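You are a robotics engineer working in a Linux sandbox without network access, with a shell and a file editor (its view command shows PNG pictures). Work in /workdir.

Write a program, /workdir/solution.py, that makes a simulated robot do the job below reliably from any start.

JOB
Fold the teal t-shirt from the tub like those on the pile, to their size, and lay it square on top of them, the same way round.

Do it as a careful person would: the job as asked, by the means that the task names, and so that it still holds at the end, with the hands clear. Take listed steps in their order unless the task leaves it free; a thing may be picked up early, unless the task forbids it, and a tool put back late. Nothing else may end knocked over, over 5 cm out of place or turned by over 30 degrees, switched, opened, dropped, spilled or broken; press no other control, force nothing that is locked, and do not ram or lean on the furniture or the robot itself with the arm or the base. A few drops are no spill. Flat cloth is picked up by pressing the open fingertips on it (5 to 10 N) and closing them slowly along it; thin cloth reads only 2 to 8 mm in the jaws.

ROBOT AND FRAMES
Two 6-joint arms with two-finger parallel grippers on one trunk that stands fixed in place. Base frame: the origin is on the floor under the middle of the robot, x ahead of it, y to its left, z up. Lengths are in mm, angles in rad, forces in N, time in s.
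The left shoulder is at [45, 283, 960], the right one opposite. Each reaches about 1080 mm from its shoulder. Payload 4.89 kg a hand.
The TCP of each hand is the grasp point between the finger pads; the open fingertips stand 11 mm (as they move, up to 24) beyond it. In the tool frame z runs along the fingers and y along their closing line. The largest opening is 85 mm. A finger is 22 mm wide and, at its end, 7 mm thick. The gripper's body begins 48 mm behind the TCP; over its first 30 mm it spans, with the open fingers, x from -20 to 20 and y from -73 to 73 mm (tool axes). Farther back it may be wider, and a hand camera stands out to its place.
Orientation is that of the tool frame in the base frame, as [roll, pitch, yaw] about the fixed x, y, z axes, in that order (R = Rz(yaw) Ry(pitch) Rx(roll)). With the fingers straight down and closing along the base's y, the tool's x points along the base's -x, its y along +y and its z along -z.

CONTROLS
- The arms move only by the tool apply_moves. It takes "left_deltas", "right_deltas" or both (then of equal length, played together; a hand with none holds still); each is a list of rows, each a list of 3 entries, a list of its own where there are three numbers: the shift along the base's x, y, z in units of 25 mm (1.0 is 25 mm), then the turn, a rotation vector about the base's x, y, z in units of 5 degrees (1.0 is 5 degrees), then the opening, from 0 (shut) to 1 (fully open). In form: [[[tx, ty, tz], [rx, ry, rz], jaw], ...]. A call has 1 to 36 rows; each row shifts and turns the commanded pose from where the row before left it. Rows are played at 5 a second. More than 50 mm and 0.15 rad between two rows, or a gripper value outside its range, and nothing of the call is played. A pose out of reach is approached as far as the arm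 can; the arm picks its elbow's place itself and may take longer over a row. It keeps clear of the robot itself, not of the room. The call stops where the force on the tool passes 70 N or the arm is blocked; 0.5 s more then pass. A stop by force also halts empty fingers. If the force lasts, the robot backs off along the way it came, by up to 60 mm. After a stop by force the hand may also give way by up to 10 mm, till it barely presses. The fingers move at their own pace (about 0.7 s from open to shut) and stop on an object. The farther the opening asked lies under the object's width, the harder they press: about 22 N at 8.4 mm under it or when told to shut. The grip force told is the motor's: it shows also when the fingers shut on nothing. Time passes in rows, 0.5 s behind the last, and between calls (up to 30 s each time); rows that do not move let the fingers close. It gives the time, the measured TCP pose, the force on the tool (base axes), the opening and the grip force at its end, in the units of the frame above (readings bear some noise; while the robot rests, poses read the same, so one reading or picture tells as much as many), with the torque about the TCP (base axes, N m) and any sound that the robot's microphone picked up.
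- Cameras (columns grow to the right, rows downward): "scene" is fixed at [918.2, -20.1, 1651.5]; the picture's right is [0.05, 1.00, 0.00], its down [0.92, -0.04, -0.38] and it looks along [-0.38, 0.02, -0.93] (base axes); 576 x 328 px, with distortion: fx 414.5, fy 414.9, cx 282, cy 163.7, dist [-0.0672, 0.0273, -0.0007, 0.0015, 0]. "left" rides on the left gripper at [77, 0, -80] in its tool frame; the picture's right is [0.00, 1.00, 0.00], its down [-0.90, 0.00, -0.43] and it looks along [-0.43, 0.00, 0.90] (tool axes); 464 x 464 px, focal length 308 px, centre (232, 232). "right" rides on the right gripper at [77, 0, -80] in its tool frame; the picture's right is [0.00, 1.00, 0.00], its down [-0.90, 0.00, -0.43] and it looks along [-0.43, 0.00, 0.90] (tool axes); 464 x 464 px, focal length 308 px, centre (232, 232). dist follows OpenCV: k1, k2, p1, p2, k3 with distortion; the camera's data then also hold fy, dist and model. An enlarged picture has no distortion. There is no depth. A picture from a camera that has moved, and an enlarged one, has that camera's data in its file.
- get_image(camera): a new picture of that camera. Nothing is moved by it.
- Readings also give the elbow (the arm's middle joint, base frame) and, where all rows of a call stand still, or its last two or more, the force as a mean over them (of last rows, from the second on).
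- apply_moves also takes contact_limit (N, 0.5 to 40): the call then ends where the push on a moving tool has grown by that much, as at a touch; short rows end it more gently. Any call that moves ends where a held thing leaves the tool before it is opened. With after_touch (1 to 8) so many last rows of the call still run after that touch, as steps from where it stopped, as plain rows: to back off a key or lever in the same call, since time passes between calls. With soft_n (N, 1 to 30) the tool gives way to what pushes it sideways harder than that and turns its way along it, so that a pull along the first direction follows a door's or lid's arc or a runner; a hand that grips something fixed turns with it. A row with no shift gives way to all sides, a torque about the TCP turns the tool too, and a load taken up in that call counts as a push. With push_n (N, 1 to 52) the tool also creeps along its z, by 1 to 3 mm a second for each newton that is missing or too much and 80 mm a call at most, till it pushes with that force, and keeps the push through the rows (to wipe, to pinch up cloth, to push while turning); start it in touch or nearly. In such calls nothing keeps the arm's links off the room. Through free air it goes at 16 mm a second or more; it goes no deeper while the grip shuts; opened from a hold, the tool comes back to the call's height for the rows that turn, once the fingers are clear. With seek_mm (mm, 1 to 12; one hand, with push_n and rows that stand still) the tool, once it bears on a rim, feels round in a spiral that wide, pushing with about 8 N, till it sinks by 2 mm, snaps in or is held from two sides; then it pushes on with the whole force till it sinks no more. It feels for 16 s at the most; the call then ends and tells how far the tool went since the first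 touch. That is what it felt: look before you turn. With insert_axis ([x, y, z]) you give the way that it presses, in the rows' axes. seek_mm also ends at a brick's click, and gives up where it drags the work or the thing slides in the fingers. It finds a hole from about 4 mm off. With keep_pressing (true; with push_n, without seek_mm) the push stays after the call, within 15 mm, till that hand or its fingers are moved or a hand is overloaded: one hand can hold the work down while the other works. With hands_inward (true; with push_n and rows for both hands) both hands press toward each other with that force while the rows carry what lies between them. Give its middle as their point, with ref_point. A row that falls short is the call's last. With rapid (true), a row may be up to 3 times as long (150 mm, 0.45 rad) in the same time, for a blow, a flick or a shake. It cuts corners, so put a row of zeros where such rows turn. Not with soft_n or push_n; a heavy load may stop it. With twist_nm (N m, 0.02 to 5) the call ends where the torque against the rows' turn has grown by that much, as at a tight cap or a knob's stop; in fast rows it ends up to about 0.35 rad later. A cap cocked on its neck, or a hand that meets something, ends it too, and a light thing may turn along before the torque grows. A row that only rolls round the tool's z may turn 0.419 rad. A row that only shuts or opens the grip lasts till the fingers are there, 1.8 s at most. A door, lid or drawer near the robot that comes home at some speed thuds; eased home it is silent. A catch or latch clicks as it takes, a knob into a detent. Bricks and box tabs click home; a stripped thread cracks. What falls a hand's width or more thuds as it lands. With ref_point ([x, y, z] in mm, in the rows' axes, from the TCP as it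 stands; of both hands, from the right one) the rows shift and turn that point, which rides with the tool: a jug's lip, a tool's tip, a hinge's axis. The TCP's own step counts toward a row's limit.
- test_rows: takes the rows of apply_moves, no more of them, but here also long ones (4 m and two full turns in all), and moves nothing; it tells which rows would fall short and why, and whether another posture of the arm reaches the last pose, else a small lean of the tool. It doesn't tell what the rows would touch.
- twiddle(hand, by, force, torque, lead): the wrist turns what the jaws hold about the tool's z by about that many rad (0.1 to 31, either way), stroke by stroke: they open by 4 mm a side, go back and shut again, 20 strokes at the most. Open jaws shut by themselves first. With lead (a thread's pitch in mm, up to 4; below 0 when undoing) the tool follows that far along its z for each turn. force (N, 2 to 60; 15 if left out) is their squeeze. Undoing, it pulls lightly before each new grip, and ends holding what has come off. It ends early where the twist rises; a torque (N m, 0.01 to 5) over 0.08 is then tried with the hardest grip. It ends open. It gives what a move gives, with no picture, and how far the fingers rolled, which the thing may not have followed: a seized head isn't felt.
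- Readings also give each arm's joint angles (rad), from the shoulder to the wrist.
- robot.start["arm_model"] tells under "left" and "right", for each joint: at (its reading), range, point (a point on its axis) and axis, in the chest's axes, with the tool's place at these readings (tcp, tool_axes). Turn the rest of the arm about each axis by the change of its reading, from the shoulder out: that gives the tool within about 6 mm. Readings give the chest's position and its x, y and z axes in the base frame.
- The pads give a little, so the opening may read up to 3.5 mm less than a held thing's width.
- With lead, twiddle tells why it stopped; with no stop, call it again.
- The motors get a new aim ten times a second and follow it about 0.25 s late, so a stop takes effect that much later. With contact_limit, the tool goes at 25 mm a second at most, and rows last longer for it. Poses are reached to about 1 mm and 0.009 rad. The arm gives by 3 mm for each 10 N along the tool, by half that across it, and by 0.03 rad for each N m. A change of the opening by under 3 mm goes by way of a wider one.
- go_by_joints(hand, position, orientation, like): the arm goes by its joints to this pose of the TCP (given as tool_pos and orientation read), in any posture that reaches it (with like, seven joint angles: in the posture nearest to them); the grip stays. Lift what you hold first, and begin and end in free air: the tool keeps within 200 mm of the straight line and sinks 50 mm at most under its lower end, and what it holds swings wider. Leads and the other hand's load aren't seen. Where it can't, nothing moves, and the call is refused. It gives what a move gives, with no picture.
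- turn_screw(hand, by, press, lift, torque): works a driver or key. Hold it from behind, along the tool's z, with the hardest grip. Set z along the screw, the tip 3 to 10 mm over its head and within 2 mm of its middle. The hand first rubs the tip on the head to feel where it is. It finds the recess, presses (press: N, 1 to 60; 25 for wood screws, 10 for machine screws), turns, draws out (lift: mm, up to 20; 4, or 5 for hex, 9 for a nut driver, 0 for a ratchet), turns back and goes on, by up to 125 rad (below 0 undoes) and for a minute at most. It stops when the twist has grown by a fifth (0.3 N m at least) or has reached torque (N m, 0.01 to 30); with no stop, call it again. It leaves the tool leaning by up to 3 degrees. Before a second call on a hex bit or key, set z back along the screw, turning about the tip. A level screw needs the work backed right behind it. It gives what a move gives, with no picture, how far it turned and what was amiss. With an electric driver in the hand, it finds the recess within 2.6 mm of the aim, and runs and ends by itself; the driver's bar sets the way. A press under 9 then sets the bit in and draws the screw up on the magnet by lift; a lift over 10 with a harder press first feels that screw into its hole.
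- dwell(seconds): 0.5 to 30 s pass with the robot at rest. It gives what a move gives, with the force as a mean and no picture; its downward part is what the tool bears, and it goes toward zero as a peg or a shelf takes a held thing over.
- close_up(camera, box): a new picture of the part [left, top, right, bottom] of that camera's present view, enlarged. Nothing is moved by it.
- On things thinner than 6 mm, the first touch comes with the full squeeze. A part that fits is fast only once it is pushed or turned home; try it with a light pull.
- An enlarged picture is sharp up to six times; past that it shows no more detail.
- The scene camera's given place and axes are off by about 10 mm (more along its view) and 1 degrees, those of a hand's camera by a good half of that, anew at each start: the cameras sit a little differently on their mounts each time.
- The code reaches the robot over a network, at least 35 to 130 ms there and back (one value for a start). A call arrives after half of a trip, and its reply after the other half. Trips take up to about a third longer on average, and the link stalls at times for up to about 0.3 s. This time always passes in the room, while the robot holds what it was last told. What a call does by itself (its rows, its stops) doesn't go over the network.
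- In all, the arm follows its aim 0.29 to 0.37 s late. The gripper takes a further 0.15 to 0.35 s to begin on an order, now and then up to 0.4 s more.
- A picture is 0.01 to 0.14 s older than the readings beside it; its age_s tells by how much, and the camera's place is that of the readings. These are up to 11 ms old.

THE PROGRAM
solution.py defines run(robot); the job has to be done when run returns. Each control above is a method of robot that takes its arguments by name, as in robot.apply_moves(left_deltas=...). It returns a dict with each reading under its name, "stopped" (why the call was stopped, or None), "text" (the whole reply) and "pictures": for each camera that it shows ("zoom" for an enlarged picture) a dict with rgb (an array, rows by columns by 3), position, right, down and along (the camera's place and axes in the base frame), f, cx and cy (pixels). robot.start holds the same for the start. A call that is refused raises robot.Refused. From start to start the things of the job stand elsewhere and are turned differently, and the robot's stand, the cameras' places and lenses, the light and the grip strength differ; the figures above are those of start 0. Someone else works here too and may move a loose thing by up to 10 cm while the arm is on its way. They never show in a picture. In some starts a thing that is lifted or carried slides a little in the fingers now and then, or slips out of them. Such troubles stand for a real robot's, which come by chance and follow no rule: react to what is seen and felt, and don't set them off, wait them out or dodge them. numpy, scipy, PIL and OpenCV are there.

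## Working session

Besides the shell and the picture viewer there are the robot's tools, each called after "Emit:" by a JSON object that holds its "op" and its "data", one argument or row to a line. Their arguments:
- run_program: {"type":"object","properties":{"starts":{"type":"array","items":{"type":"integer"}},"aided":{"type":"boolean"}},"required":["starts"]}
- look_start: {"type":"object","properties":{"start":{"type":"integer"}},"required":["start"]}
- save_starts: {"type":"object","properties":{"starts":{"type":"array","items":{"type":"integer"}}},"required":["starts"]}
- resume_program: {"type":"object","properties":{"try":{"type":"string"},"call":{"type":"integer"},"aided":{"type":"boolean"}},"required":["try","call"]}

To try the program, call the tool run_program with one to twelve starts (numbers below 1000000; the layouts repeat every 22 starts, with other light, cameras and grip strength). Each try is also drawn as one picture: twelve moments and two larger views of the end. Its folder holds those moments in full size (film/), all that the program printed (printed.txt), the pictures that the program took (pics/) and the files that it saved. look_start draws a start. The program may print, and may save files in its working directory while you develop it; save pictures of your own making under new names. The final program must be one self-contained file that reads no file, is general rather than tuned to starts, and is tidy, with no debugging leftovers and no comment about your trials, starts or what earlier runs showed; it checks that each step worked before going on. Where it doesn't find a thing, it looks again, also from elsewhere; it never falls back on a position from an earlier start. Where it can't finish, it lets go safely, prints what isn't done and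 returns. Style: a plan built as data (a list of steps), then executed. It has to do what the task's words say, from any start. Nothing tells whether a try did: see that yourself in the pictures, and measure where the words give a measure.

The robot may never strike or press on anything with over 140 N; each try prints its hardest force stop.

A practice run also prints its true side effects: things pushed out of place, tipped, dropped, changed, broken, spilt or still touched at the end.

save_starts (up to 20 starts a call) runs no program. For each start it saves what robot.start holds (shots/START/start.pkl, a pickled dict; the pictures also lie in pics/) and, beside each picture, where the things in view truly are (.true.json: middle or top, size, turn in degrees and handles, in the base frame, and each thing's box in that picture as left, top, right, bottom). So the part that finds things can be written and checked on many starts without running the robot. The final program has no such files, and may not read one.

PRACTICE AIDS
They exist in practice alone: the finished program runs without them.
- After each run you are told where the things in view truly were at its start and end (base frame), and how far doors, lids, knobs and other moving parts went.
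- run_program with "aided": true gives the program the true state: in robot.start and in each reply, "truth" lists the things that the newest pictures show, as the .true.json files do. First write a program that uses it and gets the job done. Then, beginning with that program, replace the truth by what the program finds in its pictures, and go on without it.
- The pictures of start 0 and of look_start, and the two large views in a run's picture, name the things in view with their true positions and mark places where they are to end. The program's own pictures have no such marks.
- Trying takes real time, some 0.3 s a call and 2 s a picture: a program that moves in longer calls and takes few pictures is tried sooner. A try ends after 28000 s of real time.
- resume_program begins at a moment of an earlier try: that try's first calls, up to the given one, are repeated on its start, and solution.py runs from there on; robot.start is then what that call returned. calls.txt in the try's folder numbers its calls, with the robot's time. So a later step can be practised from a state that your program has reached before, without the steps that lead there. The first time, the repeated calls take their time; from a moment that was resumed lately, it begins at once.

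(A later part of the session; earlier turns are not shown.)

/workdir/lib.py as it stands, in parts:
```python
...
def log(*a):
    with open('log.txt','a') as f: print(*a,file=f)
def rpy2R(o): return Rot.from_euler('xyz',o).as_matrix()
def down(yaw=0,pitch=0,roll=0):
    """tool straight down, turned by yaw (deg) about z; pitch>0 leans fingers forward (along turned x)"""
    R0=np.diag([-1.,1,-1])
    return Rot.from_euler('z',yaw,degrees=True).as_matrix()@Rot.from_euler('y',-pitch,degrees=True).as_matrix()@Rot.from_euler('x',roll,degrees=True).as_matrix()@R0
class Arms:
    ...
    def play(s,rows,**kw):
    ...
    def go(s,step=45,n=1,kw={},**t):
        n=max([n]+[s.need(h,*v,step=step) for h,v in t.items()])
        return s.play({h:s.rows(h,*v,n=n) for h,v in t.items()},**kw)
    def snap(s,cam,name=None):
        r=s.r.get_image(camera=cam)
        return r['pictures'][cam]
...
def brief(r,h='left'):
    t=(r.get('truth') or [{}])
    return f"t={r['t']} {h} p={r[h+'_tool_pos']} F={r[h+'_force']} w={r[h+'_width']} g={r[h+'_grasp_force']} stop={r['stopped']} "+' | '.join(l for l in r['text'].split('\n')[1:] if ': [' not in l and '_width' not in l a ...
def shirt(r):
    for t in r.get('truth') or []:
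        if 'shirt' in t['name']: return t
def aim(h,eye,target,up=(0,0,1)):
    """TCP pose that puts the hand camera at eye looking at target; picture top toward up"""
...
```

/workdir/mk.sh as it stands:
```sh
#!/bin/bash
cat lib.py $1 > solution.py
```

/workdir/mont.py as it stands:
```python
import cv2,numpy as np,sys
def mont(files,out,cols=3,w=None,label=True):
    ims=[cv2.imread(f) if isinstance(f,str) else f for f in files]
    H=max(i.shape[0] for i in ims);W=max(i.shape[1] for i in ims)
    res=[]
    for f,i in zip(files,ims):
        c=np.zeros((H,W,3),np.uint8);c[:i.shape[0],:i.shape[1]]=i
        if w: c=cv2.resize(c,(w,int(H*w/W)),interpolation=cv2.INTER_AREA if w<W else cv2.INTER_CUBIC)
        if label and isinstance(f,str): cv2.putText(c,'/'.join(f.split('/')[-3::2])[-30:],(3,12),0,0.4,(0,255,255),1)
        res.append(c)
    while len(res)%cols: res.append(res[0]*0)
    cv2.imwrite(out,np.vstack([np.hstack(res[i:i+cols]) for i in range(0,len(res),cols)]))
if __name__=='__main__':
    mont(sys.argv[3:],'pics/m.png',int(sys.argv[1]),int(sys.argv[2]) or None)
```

```bash
cd /workdir; d=$(ls -dt runs/*|head -1); echo $d; cat $d/log.txt; python3 mont.py 4 0 $(ls $d/pics/*.png | tail -n +4)
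```

```text
runs/007_start0
off left 125 ['t: 12.0', 'left hand out of reach, approached as far as the arm can: row 17 (row 17: joint 3 at its end (1 is at the shoulder); short by 40.0 mm and 0.017 rad)']
off left 8 ['t: 14.0']
t=15.7 left p=[808.4, 33.4, 800.5] F=[0.0, -0.5, -0.1] w=85.1 g=0.0 stop=None 
t=20.4 left p=[808.4, 33.0, 800.2] F=[-0.3, -0.3, 1.6] w=13.0 g=19.8 stop=None 
t=23.4 left p=[756.7, 80.4, 1102.4] F=[-1.1, -0.4, -0.7] w=13.0 g=19.9 stop=None  {'name': 'teal t-shirt', 'centre': [759.0, 83.0, 1010.0], 'corners': [[678.0, 32.0, 857.0], [809.0, 30.0, 903.0], [832.0, 162.0, 967.0], [722.0, 166.0, 911.0]], 'top_z': 1150.0, 'own_corners': [[812.0, 69.0, 926.0], [733.0, 69.0, 995.0], [829.0, 153.0, 956.0], [758.0, 53.0, 826.0]], 'lies_open': 0.12, 'neck': [730.0, 169.0, 916.0]}
off left 8 ['t: 27.4']
t=27.4 left p=[600.2, 393.9, 1405.2] F=[-0.5, -0.5, -1.6] w=13.0 g=19.7 stop=None  {'name': 'teal t-shirt', 'centre': [627.0, 396.0, 1318.0], 'corners': [[570.0, 469.0, 1194.0], [549.0, 373.0, 1343.0], [719.0, 362.0, 1231.0], [692.0, 466.0, 1375.0]], 'top_z': 1454.0, 'own_corners': [[715.0, 388.0, 1264.0], [628.0, 381.0, 1300.0], [677.0, 457.0, 1263.0], [687.0, 382.0, 1142.0]], 'lies_open': 0.1, 'neck': [587.0, 467.0, 1200.0]}
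t=31.8 right p=[559.8, -144.4, 1113.2] F=[-0.3, 0.2, 1.2] w=85.4 g=0.0 stop=None 
t=35.5 left p=[600.2, 394.2, 1405.1] F=[0.3, 0.2, -0.4] w=13.0 g=19.8 stop=None  {'name': 'teal t-shirt', 'centre': [627.0, 395.0, 1317.0], 'corners': [[571.0, 470.0, 1194.0], [548.0, 374.0, 1344.0], [718.0, 358.0, 1229.0], [691.0, 467.0, 1373.0]], 'top_z': 1454.0, 'own_corners': [[713.0, 388.0, 1263.0], [628.0, 382.0, 1300.0], [678.0, 453.0, 1263.0], [685.0, 373.0, 1139.0]], 'lies_open': 0.11, 'neck': [587.0, 469.0, 1201.0]}
221.45944547653198
```

View /workdir/pics/m.png

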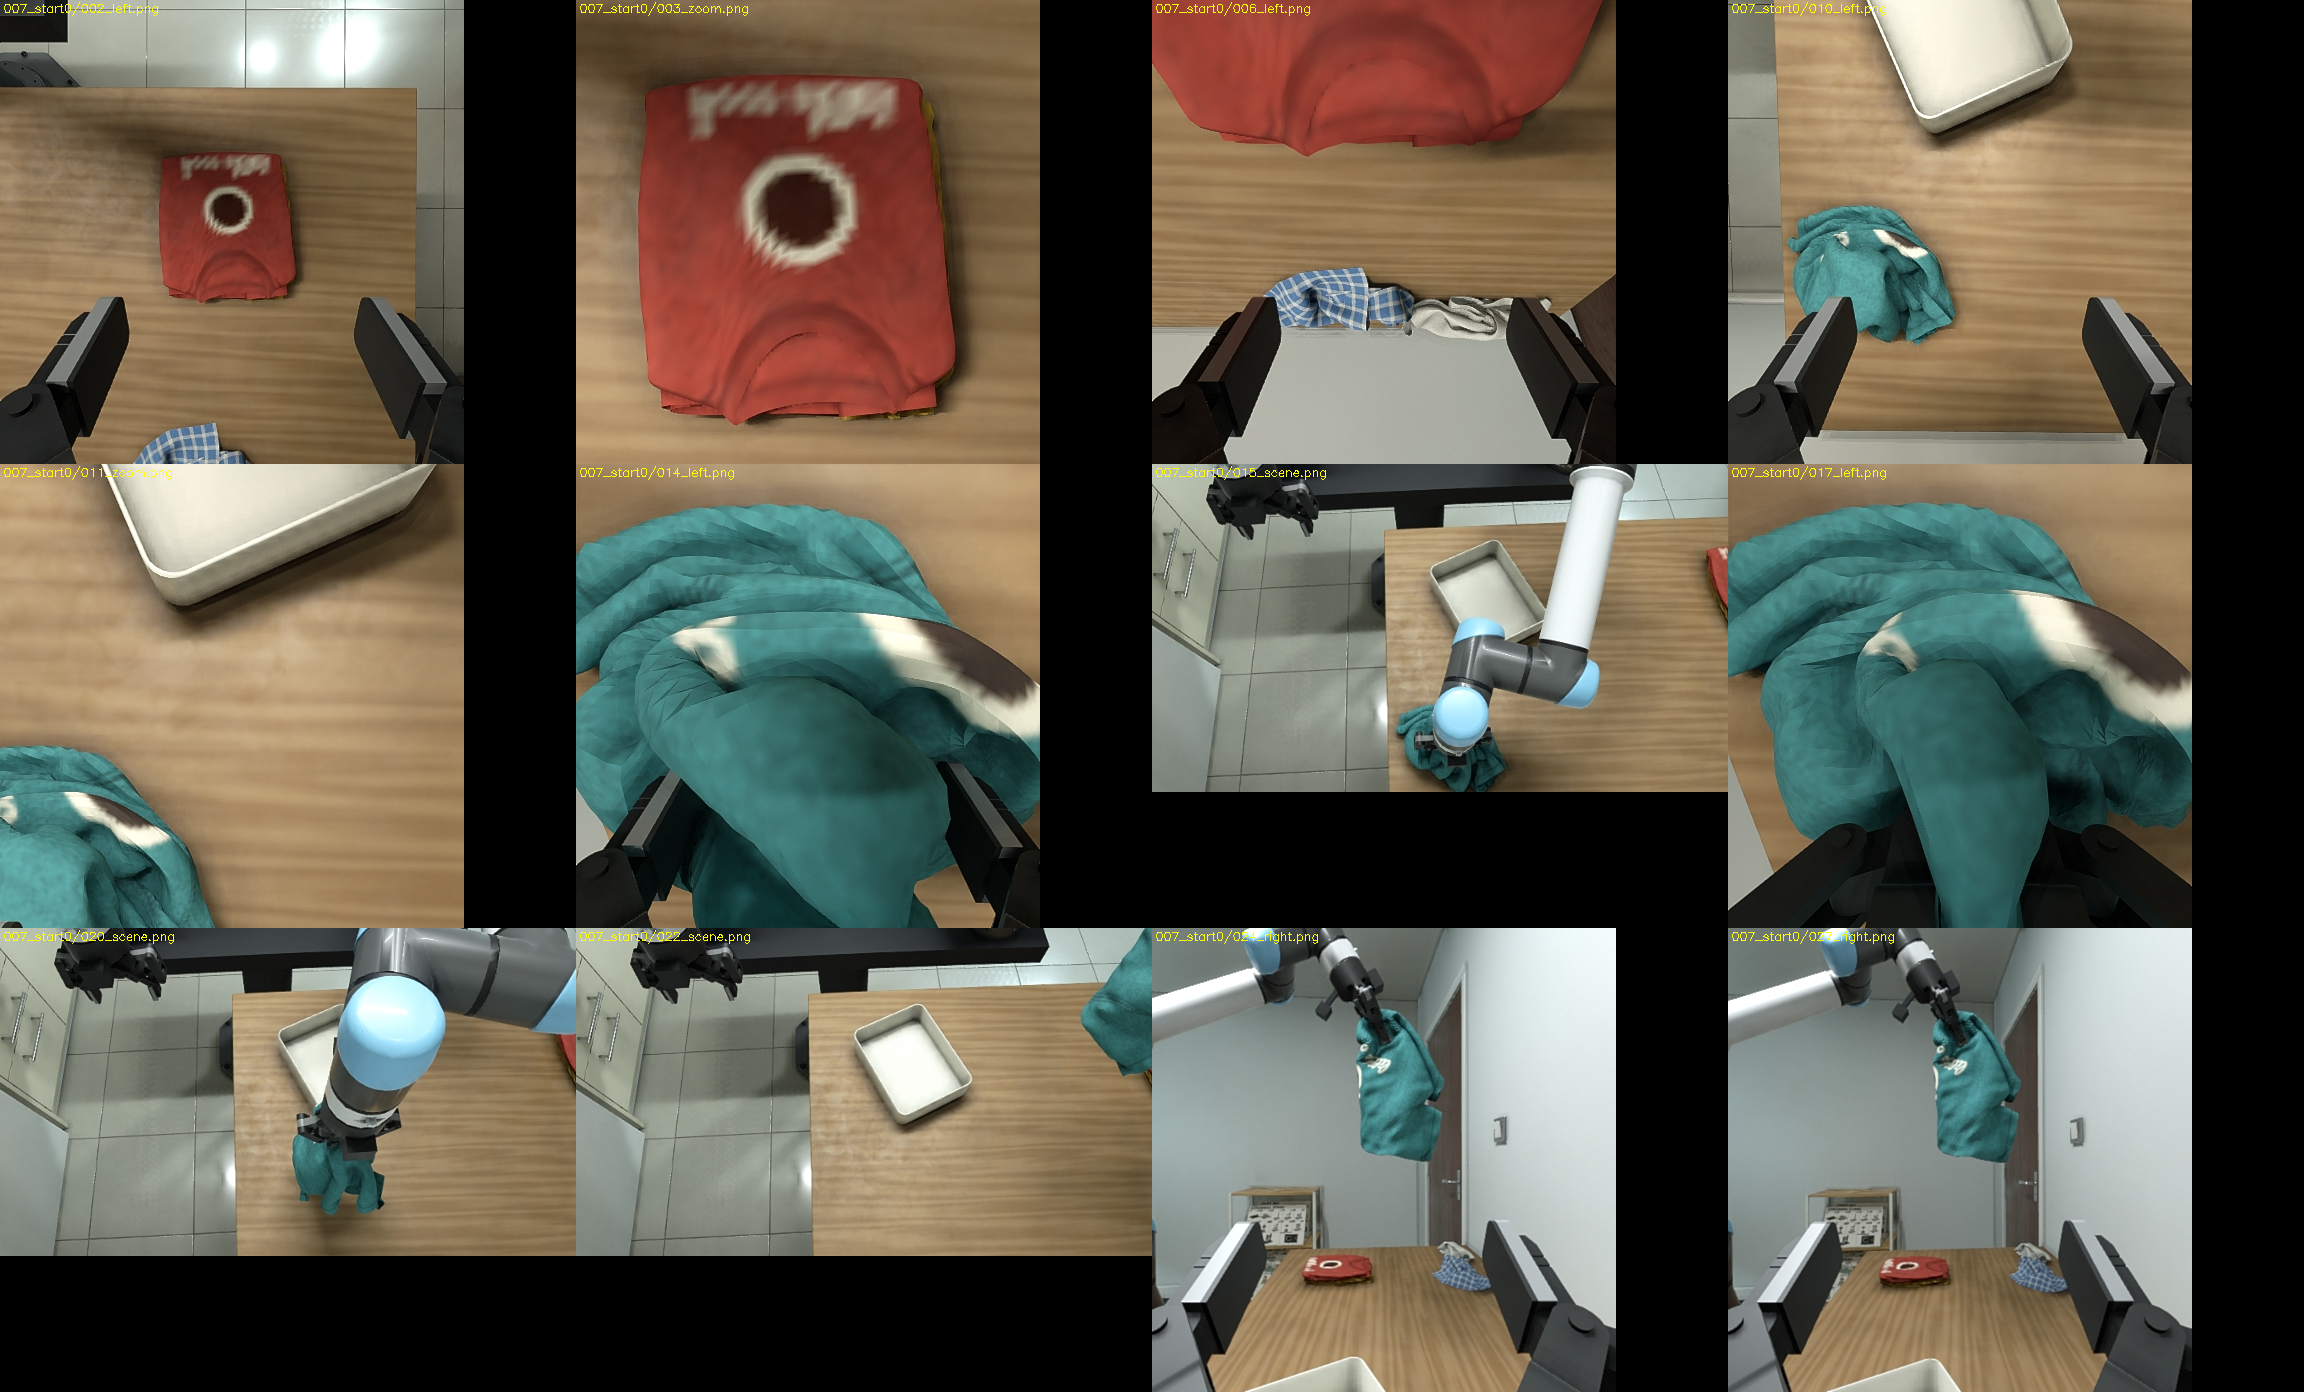

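```bash
cd /workdir; cat >> lib.py <<'EOF'
def ik(h,p,R):
    """joint angles and the share of full stretch; None where there is no solution"""
    p=np.array(p,float); R=np.array(R,float)
    if h=='right':
        M=np.diag([1.,-1,1]); p=M@p; R=M@R@M
    W=p-242*R[:,2]-[60,420,960]; r=np.hypot(W[0],W[1])
    if r<140: return None
    az=np.arctan2(W[1],W[0])+np.arcsin(134/r)
    e=np.array([np.cos(az),np.sin(az),0]); l=np.array([-e[1],e[0],0]); up=np.array([0,0,1.])
    z=R[:,2]; th=np.arctan2(-(z@e),-z[2])
    u=np.cos(th)*e-np.sin(th)*up
    E=W-100*u; a,b=E@e,E[2]; d=np.hypot(a,b)
    q4=np.arccos(np.clip((d*d-425**2-392**2)/(2*425*392),-1,1))
    q2=np.arctan2(a,b)-np.arctan2(392*np.sin(q4),425+392*np.cos(q4))
    q6=np.pi/2+np.arcsin(np.clip(z@l,-1,1))
    q7=np.arctan2(-(R[:,1]@u),-(R[:,0]@u))
    return np.array([-az,q2,0,q4,q2+q4-th,q6,q7]),d/817
def orient(zdir,xdir):
    z=np.array(zdir,float);z/=np.linalg.norm(z);x=np.array(xdir,float);x=x-z*(x@z);x/=np.linalg.norm(x)
    return np.stack([x,np.cross(z,x),z],1)
EOF
python3 -c "
from lib import *
np.set_printoptions(precision=3,suppress=True)
for f in ['runs/004_start0/out.pkl','runs/005_start3/out.pkl']:
  for r in pickle.load(open(f,'rb')):
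    for h in ('left','right'):
        if h+'_tool_pos' in r: print(h,ik(h,r[h+'_tool_pos'],rpy2R(r[h+'_orientation'])),r[h+'_joint angles'])
print(ik('left',[448.4, 900.3, 1301.2],rpy2R([3.141, -0.002, -2.096])),[-1.108, 0.386, 0.0, 0.679, 1.065, 1.571, -0.065])
print(ik('left',[536.4, 585.7, 1362.8],rpy2R([-3.136, -0.378, -3.14])),[-0.517, 0.62, 0.0, 0.019, 0.302, 1.749, -0.483])
print(ik('right',[510.2, -231.7, 1117.4],rpy2R([3.142, 0.0, -3.141])),[0.119, -0.051, 0.0, 1.686, 1.634, 1.571, 0.119])
print(r.keys())
print({i:pickle.load(open(f'shots/{i}/start.pkl','rb'))['left_tool_pos'] for i in range(24)})
"
```

```text
(array([-1.109,  0.387,  0.   ,  0.678,  1.063,  1.572, -0.064]), np.float64(0.9432323567541855)) [-1.108, 0.386, 0.0, 0.679, 1.065, 1.571, -0.065]
(array([-0.517,  0.599,  0.   ,  0.061,  0.325,  1.749, -0.484]), np.float64(0.9995408602615283)) [-0.517, 0.62, 0.0, 0.019, 0.302, 1.749, -0.483]
(array([ 0.118, -0.052,  0.   ,  1.686,  1.635,  1.571,  0.118]), np.float64(0.6657959843260153)) [0.119, -0.051, 0.0, 1.686, 1.634, 1.571, 0.119]
dict_keys(['stopped', 'text', 'taken', 'pictures'])
{0: [589.8, 225.3, 1105.8], 1: [602.6, 201.7, 1040.3], 2: [536.4, 163.0, 1105.2], 3: [628.3, 174.5, 1070.3], 4: [594.2, 372.1, 1064.0], 5: [494.7, 430.7, 1089.5], 6: [622.2, 210.0, 1104.7], 7: [577.0, 420.2, 1087.1], 8: [570.7, 548.6, 1089.4], 9: [570.9, 311.9, 1012.9], 10: [639.9, 365.2, 1043.6], 11: [557.5, 318.2, 1062.0], 12: [488.9, 488.7, 1046.4], 13: [584.3, 327.6, 1095.8], 14: [506.2, 332.2, 1028.2], 15: [509.2, 234.2, 1095.6], 16: [652.2, 300.2, 1031.6], 17: [542.2, 142.6, 1069.4], 18: [511.4, 230.0, 1107.8], 19: [557.8, 54.7, 1069.7], 20: [532.6, 174.7, 1103.3], 21: [526.3, 323.5, 1019.4], 22: [673.8, 333.4, 1078.9], 23: [611.2, 199.0, 1024.4]}
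```

```bash
cd /workdir; cat >> lib.py <<'EOF'
POS={0: [589.8, 225.3, 1105.8], 1: [602.6, 201.7, 1040.3], 2: [536.4, 163.0, 1105.2], 3: [628.3, 174.5, 1070.3], 4: [594.2, 372.1, 1064.0], 5: [494.7, 430.7, 1089.5], 6: [622.2, 210.0, 1104.7], 7: [577.0, 420.2, 1087.1], 8: [570.7, 548.6, 1089.4], 9: [570.9, 311.9, 1012.9], 10: [639.9, 365.2, 1043.6], 11: [557.5, 318.2, 1062.0], 12: [488.9, 488.7, 1046.4], 13: [584.3, 327.6, 1095.8], 14: [506.2, 332.2, 1028.2], 15: [509.2, 234.2, 1095.6], 16: [652.2, 300.2, 1031.6], 17: [542.2, 142.6, 1069.4], 18: [511.4, 230.0, 1107.8], 19: [557.8, 54.7, 1069.7], 20: [532.6, 174.7, 1103.3], 21: [526.3, 323.5, 1019.4], 22: [673.8, 333.4, 1078.9], 23: [611.2, 199.0, 1024.4]}
def which(robot): return min(POS,key=lambda k:np.linalg.norm(np.array(POS[k])-robot.start['left_tool_pos']))
def thing(r,n):
    for t in r.get('truth') or []:
        if n in t['name']: return t
def sb(r):
    s=shirt(r)
    return None if s is None else (np.array(s['own_corners']+[s['neck']],int).tolist(),s['top_z'],s['lies_open'])
Z=[[0,0,0],[0,0,0]]
def pinch(a,h,xy,R,j=0.5,zt=740,force=7):
    p=np.array([xy[0],xy[1],zt+0.])
    a.go(**{h:(p-R[:,2]*120,R,j)})
    a.go(step=25,**{h:(p-R[:,2]*32,R,j)})
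    rows=[Z+[j]]*5+[Z+[float(x)] for x in np.linspace(j,0,6)[1:]]+[Z+[0]]*2
    a.j[h]=0
    r=a.play({h:rows},push_n=force); log('pinch',brief(r,h)); return r
EOF
cat > e1.py <<'EOF'
def run(robot):
    a=Arms(robot); T=time.time(); k=which(robot); log(k,time.ctime())
    sh=shirt(robot.start); c=np.array(sh['centre']); tub=np.array(thing(robot.start,'tub')['centre'])
    F=dict(zip('ABCDN',np.array(sh['own_corners']+[sh['neck']])))
    ym=tub[1]+350
    if k==19:
        for az in range(0,360,60):
            d=np.array([np.cos(np.radians(az)),np.sin(np.radians(az)),0])
            p,R=aim('right',c+d*170+[0,0,260],c+d*30,up=(-1,0,0))
            log(az,ik('right',p,R))
            a.go(right=(p,R)); a.snap('right'); robot.close_up(camera='right',box=[92,92,372,372])
        return
    f,shake={3:('N',0),6:('C',0),4:('A',0),17:('D',0),2:('N',1),1:('C',1),20:('D',1)}[k]
    d=(F[f]-c)[:2]; d/=np.linalg.norm(d); yaw=(np.degrees(np.arctan2(d[1],d[0]))+90)%180-90
    r=pinch(a,'left',F[f][:2]-d*8,down(yaw))
    a.go(left=(a.p['left']+[0,0,100],),step=25)
    r=a.go(left=((650,ym-100,1430),down(0,45)),right=aim('right',(550,ym-750,1150),(650,ym-100,1150)));log(brief(r),sb(r))
    a.snap('right')
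    if shake:
        rows=[]
        for i in range(3): rows+=[[[0,0,-4],[0,0,0],0],[[0,0,4],[0,0,0],0]]
        r=a.play({'left':rows+[Z+[0]]*3},rapid=True);log(brief(r),sb(r));a.snap('right')
    r=a.go(left=((850,ym,1330),down(0,45)));log(brief(r),sb(r));a.snap('right')
    r=a.go(left=((800,ym,1100),down(0,30)));log(brief(r),sb(r));a.snap('right')
    r=a.go(left=((550,ym,850),down(0,0)));log(brief(r),sb(r));a.snap('right')
    r=a.go(left=((350,ym,775),down(0,0)));log(brief(r),sb(r));a.snap('right')
    a.go(left=(None,None,.7),n=3)
    a.go(left=((350,ym,900),))
    r=a.go(left=((600,ym,1250),down(0,-20),1));log(brief(r),sb(r));a.snap('left')
    log(time.time()-T)
EOF
./mk.sh e1.py
```

```text
(no output)
```

Emit:
{"op": "run_program", "data": {
  "starts": [3,6,4,17,2,1,20,19],
  "aided": true
}}

```text
start 3: the program ran to its end; ended at 33 s after 18 calls; force stops 0; side effects: none; picture: runs/008_start3/film.png
truly, at the start (base frame, mm): teal t-shirt middle [660.0, -15.0, 777.0], its own corners (two of the hem, then the upper outer ends) [[635.0, -94.0, 741.0], [635.0, -6.0, 741.0], [763.0, -12.0, 741.0], [575.0, -56.0, 742.0]], the middle of its top edge [741.0, 54.0, 742.0], 16% lying open; washing tub middle [415.0, 16.0, 775.0], turned 7.0 degrees
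truly, at the end (base frame, mm): teal t-shirt middle [464.0, 343.0, 755.0], its own corners (two of the hem, then the upper outer ends) [[697.0, 312.0, 742.0], [614.0, 285.0, 774.0], [403.0, 374.0, 753.0], [527.0, 453.0, 761.0]], the middle of its top edge [309.0, 399.0, 773.0], 37% lying open

start 6: the program ran to its end; ended at 33 s after 18 calls; force stops 0; side effects: none; picture: runs/008_start6/film.png
truly, at the start (base frame, mm): teal t-shirt middle [704.0, 50.0, 777.0], its own corners (two of the hem, then the upper outer ends) [[682.0, -30.0, 742.0], [679.0, 58.0, 741.0], [806.0, 57.0, 741.0], [621.0, 5.0, 742.0]], the middle of its top edge [782.0, 122.0, 742.0], 16% lying open; washing tub middle [405.0, 116.0, 775.0], turned 19.0 degrees
truly, at the end (base frame, mm): teal t-shirt middle [446.0, 479.0, 758.0], its own corners (two of the hem, then the upper outer ends) [[444.0, 401.0, 763.0], [414.0, 450.0, 768.0], [345.0, 454.0, 785.0], [577.0, 410.0, 741.0]], the middle of its top edge [545.0, 413.0, 756.0], 28% lying open

start 4: the program ran to its end; ended at 32 s after 18 calls; force stops 0; side effects: none; picture: runs/008_start4/film.png
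truly, at the start (base frame, mm): teal t-shirt middle [729.0, 123.0, 777.0], its own corners (two of the hem, then the upper outer ends) [[740.0, 41.0, 742.0], [703.0, 121.0, 741.0], [821.0, 170.0, 741.0], [670.0, 50.0, 742.0]], the middle of its top edge [773.0, 221.0, 742.0], 16% lying open; washing tub middle [439.0, 174.0, 775.0], turned -2.0 degrees
truly, at the end (base frame, mm): teal t-shirt middle [429.0, 519.0, 759.0], its own corners (two of the hem, then the upper outer ends) [[399.0, 536.0, 793.0], [545.0, 608.0, 752.0], [619.0, 499.0, 750.0], [498.0, 527.0, 783.0]], the middle of its top edge [523.0, 492.0, 761.0], 25% lying open

start 17: the program ran to its end; ended at 29 s after 18 calls; force stops 0; side effects: none; picture: runs/008_start17/film.png
truly, at the start (base frame, mm): teal t-shirt middle [744.0, 40.0, 777.0], its own corners (two of the hem, then the upper outer ends) [[719.0, -39.0, 742.0], [719.0, 49.0, 741.0], [847.0, 43.0, 741.0], [659.0, -1.0, 742.0]], the middle of its top edge [825.0, 109.0, 742.0], 16% lying open; washing tub middle [464.0, 128.0, 775.0], turned 15.0 degrees
truly, at the end (base frame, mm): teal t-shirt middle [522.0, 471.0, 756.0], its own corners (two of the hem, then the upper outer ends) [[552.0, 524.0, 746.0], [716.0, 414.0, 742.0], [724.0, 462.0, 747.0], [333.0, 482.0, 741.0]], the middle of its top edge [511.0, 521.0, 742.0], 33% lying open

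start 2: the program ran to its end; ended at 38 s after 20 calls; force stops 0; side effects: none; picture: runs/008_start2/film.png
truly, at the start (base frame, mm): teal t-shirt middle [765.0, -29.0, 777.0], its own corners (two of the hem, then the upper outer ends) [[775.0, -112.0, 742.0], [739.0, -32.0, 741.0], [857.0, 16.0, 741.0], [705.0, -102.0, 742.0]], the middle of its top edge [810.0, 67.0, 742.0], 16% lying open; washing tub middle [480.0, 41.0, 775.0], turned 8.0 degrees
truly, at the end (base frame, mm): teal t-shirt middle [475.0, 385.0, 753.0], its own corners (two of the hem, then the upper outer ends) [[729.0, 355.0, 742.0], [598.0, 445.0, 769.0], [409.0, 387.0, 783.0], [563.0, 443.0, 764.0]], the middle of its top edge [358.0, 410.0, 784.0], 40% lying open

start 1: the program ran to its end; ended at 33 s after 20 calls; force stops 0; side effects: none; picture: runs/008_start1/film.png
truly, at the start (base frame, mm): teal t-shirt middle [772.0, 19.0, 777.0], its own corners (two of the hem, then the upper outer ends) [[745.0, -59.0, 742.0], [747.0, 28.0, 741.0], [875.0, 20.0, 741.0], [687.0, -21.0, 742.0]], the middle of its top edge [855.0, 87.0, 742.0], 16% lying open; washing tub middle [442.0, 89.0, 775.0], turned 10.0 degrees
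truly, at the end (base frame, mm): teal t-shirt middle [465.0, 435.0, 756.0], its own corners (two of the hem, then the upper outer ends) [[474.0, 430.0, 761.0], [427.0, 425.0, 777.0], [294.0, 455.0, 757.0], [712.0, 389.0, 742.0]], the middle of its top edge [523.0, 382.0, 754.0], 35% lying open

start 20: the program ran to its end; ended at 33 s after 20 calls; force stops 0; side effects: none; picture: runs/008_start20/film.png
truly, at the start (base frame, mm): teal t-shirt middle [784.0, -93.0, 777.0], its own corners (two of the hem, then the upper outer ends) [[779.0, -176.0, 741.0], [757.0, -90.0, 741.0], [882.0, -64.0, 741.0], [712.0, -154.0, 742.0]], the middle of its top edge [845.0, -5.0, 742.0], 16% lying open; washing tub middle [423.0, 6.0, 775.0], turned -19.0 degrees
truly, at the end (base frame, mm): teal t-shirt middle [519.0, 348.0, 756.0], its own corners (two of the hem, then the upper outer ends) [[612.0, 329.0, 760.0], [605.0, 284.0, 742.0], [722.0, 364.0, 744.0], [341.0, 360.0, 745.0]], the middle of its top edge [536.0, 392.0, 745.0], 33% lying open

start 19: the program ran to its end; ended at 11 s after 18 calls; force stops 0; side effects: none; picture: runs/008_start19/film.png
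truly, at the start (base frame, mm): teal t-shirt middle [737.0, -187.0, 777.0], its own corners (two of the hem, then the upper outer ends) [[734.0, -270.0, 741.0], [711.0, -185.0, 741.0], [835.0, -156.0, 741.0], [667.0, -250.0, 742.0]], the middle of its top edge [796.0, -98.0, 742.0], 16% lying open; washing tub middle [375.0, -73.0, 775.0], turned -36.0 degrees
truly, at the end (base frame, mm): teal t-shirt middle [737.0, -187.0, 777.0], its own corners (two of the hem, then the upper outer ends) [[734.0, -270.0, 741.0], [711.0, -185.0, 741.0], [835.0, -156.0, 741.0], [667.0, -250.0, 742.0]], the middle of its top edge [796.0, -98.0, 742.0], 16% lying open; washing tub middle [375.0, -73.0, 775.0], turned -36.0 degrees
```

```bash
cd /workdir; for d in runs/008*; do echo $d; cut -c1-260 $d/log.txt; done
```

```text
runs/008_start1
1 Tue Dec 22 04:32:51 2026
pinch t=8.7 left p=[867.0, 19.8, 767.7] F=[0.7, 0.8, 5.9] w=4.4 g=31.3 stop=None 
t=14.6 left p=[647.9, 338.4, 1424.5] F=[0.6, 1.4, -1.3] w=4.4 g=30.5 stop=None  ([[671, 357, 1224], [672, 347, 1273], [665, 338, 1416], [602, 306, 968], [708, 328, 1165]], 1427.0, 0.1)
off left 7 ['t: 17.2']
t=17.2 left p=[646.8, 340.0, 1423.5] F=[-0.1, -0.8, -0.2] w=4.4 g=31.3 stop=None  ([[670, 344, 1217], [669, 340, 1269], [664, 339, 1415], [619, 285, 963], [711, 318, 1164]], 1426.0, 0.1)
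t=19.3 left p=[850.9, 437.0, 1332.0] F=[0.3, -0.4, 0.1] w=4.4 g=31.4 stop=None  ([[882, 444, 1128], [878, 439, 1179], [868, 436, 1323], [846, 400, 870], [923, 418, 1075]], 1334.0, 0.1)
t=21.3 left p=[803.1, 436.8, 1100.1] F=[-0.5, -0.1, -0.8] w=4.4 g=31.2 stop=None  ([[805, 446, 896], [807, 441, 947], [817, 436, 1088], [799, 393, 742], [844, 424, 839]], 1101.0, 0.1)
t=23.7 left p=[553.6, 437.4, 851.0] F=[0.5, 0.6, -0.5] w=4.4 g=31.3 stop=None  ([[661, 423, 756], [609, 427, 766], [560, 437, 833], [798, 392, 741], [710, 397, 790]], 847.0, 0.24)
t=25.5 left p=[353.4, 438.5, 778.7] F=[1.8, 0.2, 7.1] w=4.4 g=31.6 stop=None  ([[478, 432, 760], [428, 434, 771], [360, 438, 760], [713, 389, 742], [522, 385, 756]], 798.0, 0.32)
t=32.8 left p=[603.4, 436.9, 1251.6] F=[-0.4, -0.2, -0.6] w=84.7 g=0.0 stop=None  ([[474, 430, 761], [427, 425, 777], [294, 455, 757], [712, 389, 742], [523, 382, 754]], 795.0, 0.35)
413.3582947254181
runs/008_start17
17 Tue Dec 22 04:32:53 2026
pinch t=8.4 left p=[667.2, 3.1, 771.7] F=[0.4, -0.2, 7.0] w=7.8 g=13.8 stop=None 
off left 7 ['t: 9.9']
t=14.3 left p=[651.3, 378.7, 1433.4] F=[-0.3, -0.7, -0.3] w=6.5 g=11.6 stop=None  ([[682, 405, 1157], [686, 341, 1043], [727, 410, 1074], [654, 383, 1393], [661, 444, 1262]], 1448.0, 0.11)
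t=16.2 left p=[851.3, 476.7, 1331.4] F=[0.6, 0.1, -1.0] w=6.5 g=11.5 stop=None  ([[896, 508, 1057], [914, 438, 941], [958, 508, 975], [854, 480, 1291], [863, 541, 1159]], 1346.0, 0.12)
t=18.2 left p=[802.1, 477.5, 1103.2] F=[-0.1, 0.2, -0.1] w=6.5 g=11.8 stop=None  ([[811, 500, 820], [826, 405, 742], [860, 483, 741], [796, 481, 1063], [800, 541, 921]], 1109.0, 0.12)
t=20.7 left p=[550.1, 481.1, 853.8] F=[0.2, -0.2, 0.6] w=6.5 g=11.9 stop=None  ([[721, 513, 746], [825, 404, 742], [862, 485, 741], [526, 482, 819], [669, 508, 742]], 849.0, 0.27)
t=22.4 left p=[350.3, 480.0, 778.9] F=[1.3, 0.3, 1.7] w=6.5 g=11.0 stop=None  ([[551, 524, 746], [716, 414, 742], [724, 463, 748], [333, 481, 741], [511, 521, 742]], 797.0, 0.32)
off left 7 ['t: 28.6']
t=28.6 left p=[601.2, 485.0, 1250.2] F=[-0.8, -0.7, 0.0] w=85.5 g=0.0 stop=None  ([[552, 524, 746], [716, 414, 742], [724, 462, 747], [333, 482, 741], [511, 521, 742]], 796.0, 0.33)
392.086802482605
runs/008_start19
19 Tue Dec 22 04:32:50 2026
0 (array([0.09586097, 1.37829661, 0.        , 0.        , 0.44303592,
       1.49356857, 0.0568474 ]), np.float64(1.2238240086418681))
off right 153 ['t: 2.9', 'right hand out of reach, approached as far as the arm can: row 9 (row 9: joint 3 at its end (1 is at the shoulder); short by 26.0 mm and 0.052 rad)']
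60 (array([0.28736822, 1.3417363 , 0.        , 0.        , 0.55993448,
       1.70679306, 0.50071785]), np.float64(1.1714866331682205))
off right 181 ['t: 4.0', 'right hand out of reach, approached as far as the arm can: row 1 (row 1: joint 3 at its end (1 is at the shoulder); short by 35.0 mm and 0.087 rad)']
120 (array([0.39901184, 0.89642417, 0.        , 0.73124042, 1.25433102,
       1.87817418, 0.5029284 ]), np.float64(0.9340138459346423))
180 (array([0.16709355, 0.35793359, 0.        , 1.63430974, 2.04196745,
       1.57917946, 0.16688509]), np.float64(0.6849322304318352))
240 (array([-0.15626221,  0.547696  ,  0.        ,  1.35473412,  1.61256094,
        1.18397171, -0.25884025]), np.float64(0.7796367048962837))
300 (array([-0.08778921,  1.32081205,  0.        ,  0.        ,  0.56904877,
        1.2960731 , -0.35401886]), np.float64(1.0645298375892518))
off right 28 ['t: 11.0', 'right hand out of reach, approached as far as the arm can: row 4 (row 4: joint 3 at its end (1 is at the shoulder); short by 28.0 mm and 0.105 rad)']
runs/008_start2
2 Tue Dec 22 04:32:52 2026
pinch t=13.1 left p=[807.8, 60.5, 766.5] F=[2.3, -1.6, 7.1] w=8.4 g=4.6 stop=None 
t=18.8 left p=[647.2, 291.8, 1425.1] F=[0.6, 0.3, -0.4] w=7.6 g=1.9 stop=None  ([[595, 264, 963], [644, 324, 1120], [714, 292, 1339], [681, 317, 1151], [670, 294, 1419]], 1434.0, 0.1)
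off left 6 ['t: 21.4']
t=21.4 left p=[645.7, 290.2, 1425.3] F=[0.0, 0.1, -1.4] w=7.6 g=1.8 stop=None  ([[611, 267, 947], [670, 312, 1108], [712, 274, 1339], [676, 309, 1143], [668, 293, 1420]], 1435.0, 0.08)
t=24.2 left p=[849.7, 388.9, 1333.2] F=[-1.0, 0.0, -1.4] w=7.6 g=2.3 stop=None  ([[824, 368, 855], [878, 410, 1017], [916, 370, 1248], [885, 407, 1052], [873, 392, 1328]], 1343.0, 0.08)
t=27.0 left p=[801.1, 391.1, 1101.5] F=[0.1, -0.4, 0.3] w=7.6 g=2.1 stop=None  ([[781, 360, 742], [798, 400, 784], [850, 384, 1005], [805, 402, 818], [822, 393, 1090]], 1105.0, 0.1)
t=29.3 left p=[550.4, 393.0, 850.9] F=[0.1, -0.4, -0.3] w=7.6 g=2.5 stop=None  ([[781, 361, 742], [753, 414, 761], [605, 386, 789], [721, 420, 767], [563, 395, 831]], 854.0, 0.27)
off left 7 ['t: 31.0']
t=31.0 left p=[352.9, 394.3, 780.7] F=[2.5, 0.1, 6.6] w=7.6 g=2.3 stop=None  ([[730, 355, 742], [604, 445, 768], [414, 395, 777], [565, 443, 764], [365, 397, 761]], 803.0, 0.39)
off left 7 ['t: 37.9']
t=37.9 left p=[598.7, 387.5, 1243.7] F=[-0.9, 0.4, -0.6] w=85.4 g=0.2 stop=None  ([[729, 355, 742], [598, 445, 769], [409, 387, 783], [563, 443, 764], [358, 410, 784]], 807.0, 0.4)
465.15004110336304
runs/008_start20
20 Tue Dec 22 04:32:52 2026
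pinch t=8.8 left p=[719.5, -149.9, 771.4] F=[0.5, -0.4, 8.0] w=7.9 g=23.2 stop=None 
t=14.7 left p=[647.7, 255.4, 1426.2] F=[-0.7, -0.1, 0.3] w=7.4 g=21.1 stop=None  ([[681, 262, 1149], [692, 206, 1039], [736, 285, 1066], [658, 256, 1389], [702, 350, 1270]], 1444.0, 0.11)
t=17.2 left p=[647.9, 253.9, 1426.5] F=[0.3, 0.2, -0.4] w=6.6 g=21.4 stop=None  ([[688, 227, 1145], [657, 190, 1033], [729, 280, 1061], [658, 254, 1388], [731, 308, 1257]], 1444.0, 0.11)
t=20.0 left p=[849.8, 356.4, 1330.5] F=[0.9, -0.1, -0.6] w=6.6 g=21.2 stop=None  ([[902, 330, 1050], [871, 296, 936], [944, 389, 966], [860, 357, 1291], [931, 413, 1161]], 1348.0, 0.11)
t=22.8 left p=[800.4, 356.9, 1099.4] F=[0.0, -0.2, -0.6] w=6.6 g=21.1 stop=None  ([[824, 323, 811], [793, 292, 742], [871, 374, 741], [801, 357, 1059], [875, 406, 916]], 1108.0, 0.11)
t=25.1 left p=[549.8, 357.4, 851.0] F=[1.3, 0.5, -0.7] w=6.6 g=20.9 stop=None  ([[789, 329, 752], [787, 292, 742], [862, 386, 741], [532, 356, 815], [693, 384, 744]], 846.0, 0.27)
t=26.8 left p=[351.1, 357.8, 777.3] F=[2.4, -0.9, 3.7] w=6.6 g=21.3 stop=None  ([[612, 330, 761], [606, 284, 742], [723, 364, 744], [342, 361, 743], [537, 392, 745]], 784.0, 0.31)
t=33.3 left p=[600.8, 356.5, 1251.5] F=[-0.7, -0.4, 0.6] w=84.9 g=0.0 stop=None  ([[612, 329, 760], [605, 284, 742], [722, 364, 744], [341, 360, 745], [536, 392, 745]], 791.0, 0.33)
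443.32694029808044
runs/008_start3
3 Tue Dec 22 04:33:33 2026
pinch t=12.0 left p=[736.7, 47.7, 766.6] F=[2.3, -1.2, 8.3] w=7.6 g=4.7 stop=None 
t=17.8 left p=[648.2, 265.5, 1426.0] F=[-0.9, 0.1, 0.1] w=7.1 g=3.1 stop=None  ([[602, 241, 963], [719, 215, 1124], [709, 268, 1337], [667, 284, 1151], [671, 268, 1418]], 1437.0, 0.09)
t=19.7 left p=[850.0, 366.1, 1326.1] F=[0.1, 0.8, -0.6] w=7.1 g=2.9 stop=None  ([[840, 350, 861], [941, 344, 1028], [911, 370, 1238], [882, 387, 1051], [873, 368, 1318]], 1337.0, 0.09)
t=21.6 left p=[799.7, 365.7, 1097.9] F=[-0.3, 0.0, -0.9] w=7.1 g=3.6 stop=None  ([[782, 331, 742], [849, 331, 793], [839, 371, 1000], [790, 370, 822], [820, 368, 1084]], 1104.0, 0.1)
t=24.0 left p=[550.1, 366.8, 846.4] F=[-0.2, -0.7, 0.0] w=7.1 g=3.2 stop=None  ([[782, 331, 742], [787, 310, 775], [594, 373, 769], [699, 418, 770], [561, 369, 825]], 850.0, 0.26)
t=25.7 left p=[350.8, 368.1, 774.2] F=[3.6, 0.1, 11.8] w=7.6 g=3.5 stop=None  ([[698, 312, 742], [613, 286, 775], [408, 391, 752], [538, 451, 761], [362, 371, 754]], 788.0, 0.36)
t=33.1 left p=[601.2, 362.2, 1247.2] F=[-0.7, 0.1, -0.1] w=85.1 g=0.0 stop=None  ([[697, 312, 742], [614, 285, 774], [403, 374, 753], [527, 453, 761], [309, 399, 773]], 796.0, 0.37)
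408.53276801109314
runs/008_start4
4 Tue Dec 22 04:32:50 2026
pinch t=8.9 left p=[739.5, 47.8, 771.2] F=[-0.4, 0.1, 6.6] w=9.6 g=38.6 stop=None 
t=14.9 left p=[649.4, 425.3, 1425.5] F=[0.1, 0.2, -0.4] w=7.2 g=31.1 stop=None  ([[690, 446, 1386], [643, 489, 1120], [619, 402, 1061], [704, 474, 1244], [705, 428, 1178]], 1434.0, 0.11)
t=17.0 left p=[850.4, 524.4, 1327.1] F=[0.2, -1.1, 0.2] w=7.2 g=31.0 stop=None  ([[895, 546, 1281], [861, 605, 1026], [854, 521, 963], [930, 579, 1150], [920, 518, 1082]], 1336.0, 0.11)
t=19.2 left p=[799.4, 525.1, 1097.0] F=[0.6, -1.4, -0.6] w=7.2 g=31.0 stop=None  ([[840, 541, 1029], [764, 587, 794], [758, 513, 741], [853, 560, 900], [828, 500, 846]], 1100.0, 0.11)
t=21.7 left p=[546.8, 523.9, 846.9] F=[-0.7, -0.2, -0.3] w=7.2 g=30.6 stop=None  ([[591, 522, 795], [695, 615, 745], [754, 513, 743], [678, 527, 782], [679, 492, 769]], 853.0, 0.21)
t=23.6 left p=[350.5, 526.4, 777.6] F=[5.3, -0.8, 23.1] w=7.2 g=30.5 stop=None  ([[398, 526, 781], [547, 608, 751], [620, 499, 750], [506, 528, 784], [524, 492, 762]], 805.0, 0.25)
off left 7 ['t: 27.9']
off left 9 ['t: 29.2']
t=32.0 left p=[599.6, 525.0, 1250.7] F=[0.2, -0.5, -0.9] w=85.1 g=0.1 stop=None  ([[399, 536, 793], [545, 608, 752], [619, 499, 750], [498, 527, 783], [523, 492, 761]], 809.0, 0.25)
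460.5739336013794
runs/008_start6
6 Tue Dec 22 04:33:31 2026
pinch t=10.2 left p=[799.0, 56.9, 767.7] F=[0.6, 0.5, 7.6] w=5.2 g=25.9 stop=None 
t=16.1 left p=[647.8, 365.2, 1426.1] F=[-0.2, 0.4, -0.4] w=5.2 g=25.9 stop=None  ([[711, 337, 1238], [660, 369, 1273], [664, 365, 1418], [563, 339, 987], [698, 348, 1160]], 1430.0, 0.11)
t=18.1 left p=[847.7, 467.5, 1326.0] F=[-0.1, -1.2, -0.6] w=5.2 g=26.4 stop=None  ([[916, 430, 1142], [864, 466, 1173], [864, 467, 1318], [807, 436, 884], [909, 443, 1064]], 1330.0, 0.1)
t=20.2 left p=[798.2, 467.0, 1097.0] F=[0.0, 0.2, -0.4] w=5.2 g=25.5 stop=None  ([[843, 432, 909], [794, 465, 946], [812, 466, 1085], [722, 418, 742], [835, 450, 834]], 1098.0, 0.12)
t=22.6 left p=[550.4, 466.4, 847.4] F=[-0.6, 0.4, 0.4] w=5.2 g=26.3 stop=None  ([[610, 385, 776], [582, 443, 766], [556, 466, 830], [719, 418, 743], [724, 416, 753]], 846.0, 0.23)
t=24.5 left p=[351.0, 468.3, 775.7] F=[4.7, 0.6, 17.4] w=5.2 g=25.5 stop=None  ([[445, 402, 765], [409, 453, 768], [357, 468, 758], [577, 410, 742], [543, 415, 756]], 798.0, 0.27)
t=33.1 left p=[599.1, 465.2, 1246.7] F=[0.0, 0.8, -0.1] w=85.3 g=0.1 stop=None  ([[444, 401, 763], [414, 450, 768], [345, 454, 785], [577, 410, 741], [545, 413, 756]], 801.0, 0.28)
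397.71987867355347
```

```bash
cd /workdir; python3 - <<'EOF'
from mont import *
import glob
fs=[]
for s in [3,6,4,17,2,1,20]:
    f=sorted(glob.glob(f'runs/008_start{s}/pics/*_right.png'))[1:]
    l=sorted(glob.glob(f'runs/008_start{s}/pics/*_left.png'))[-1]
    fs+= [cv2.resize(cv2.imread(f[-5])[50:400,60:410],(464,464)),l]
mont(fs,'pics/m.png',4)
mont(sorted(glob.glob('runs/008_start19/pics/*zoom.png')),'pics/m2.png',3)
EOF
```

```text
(no output)
```

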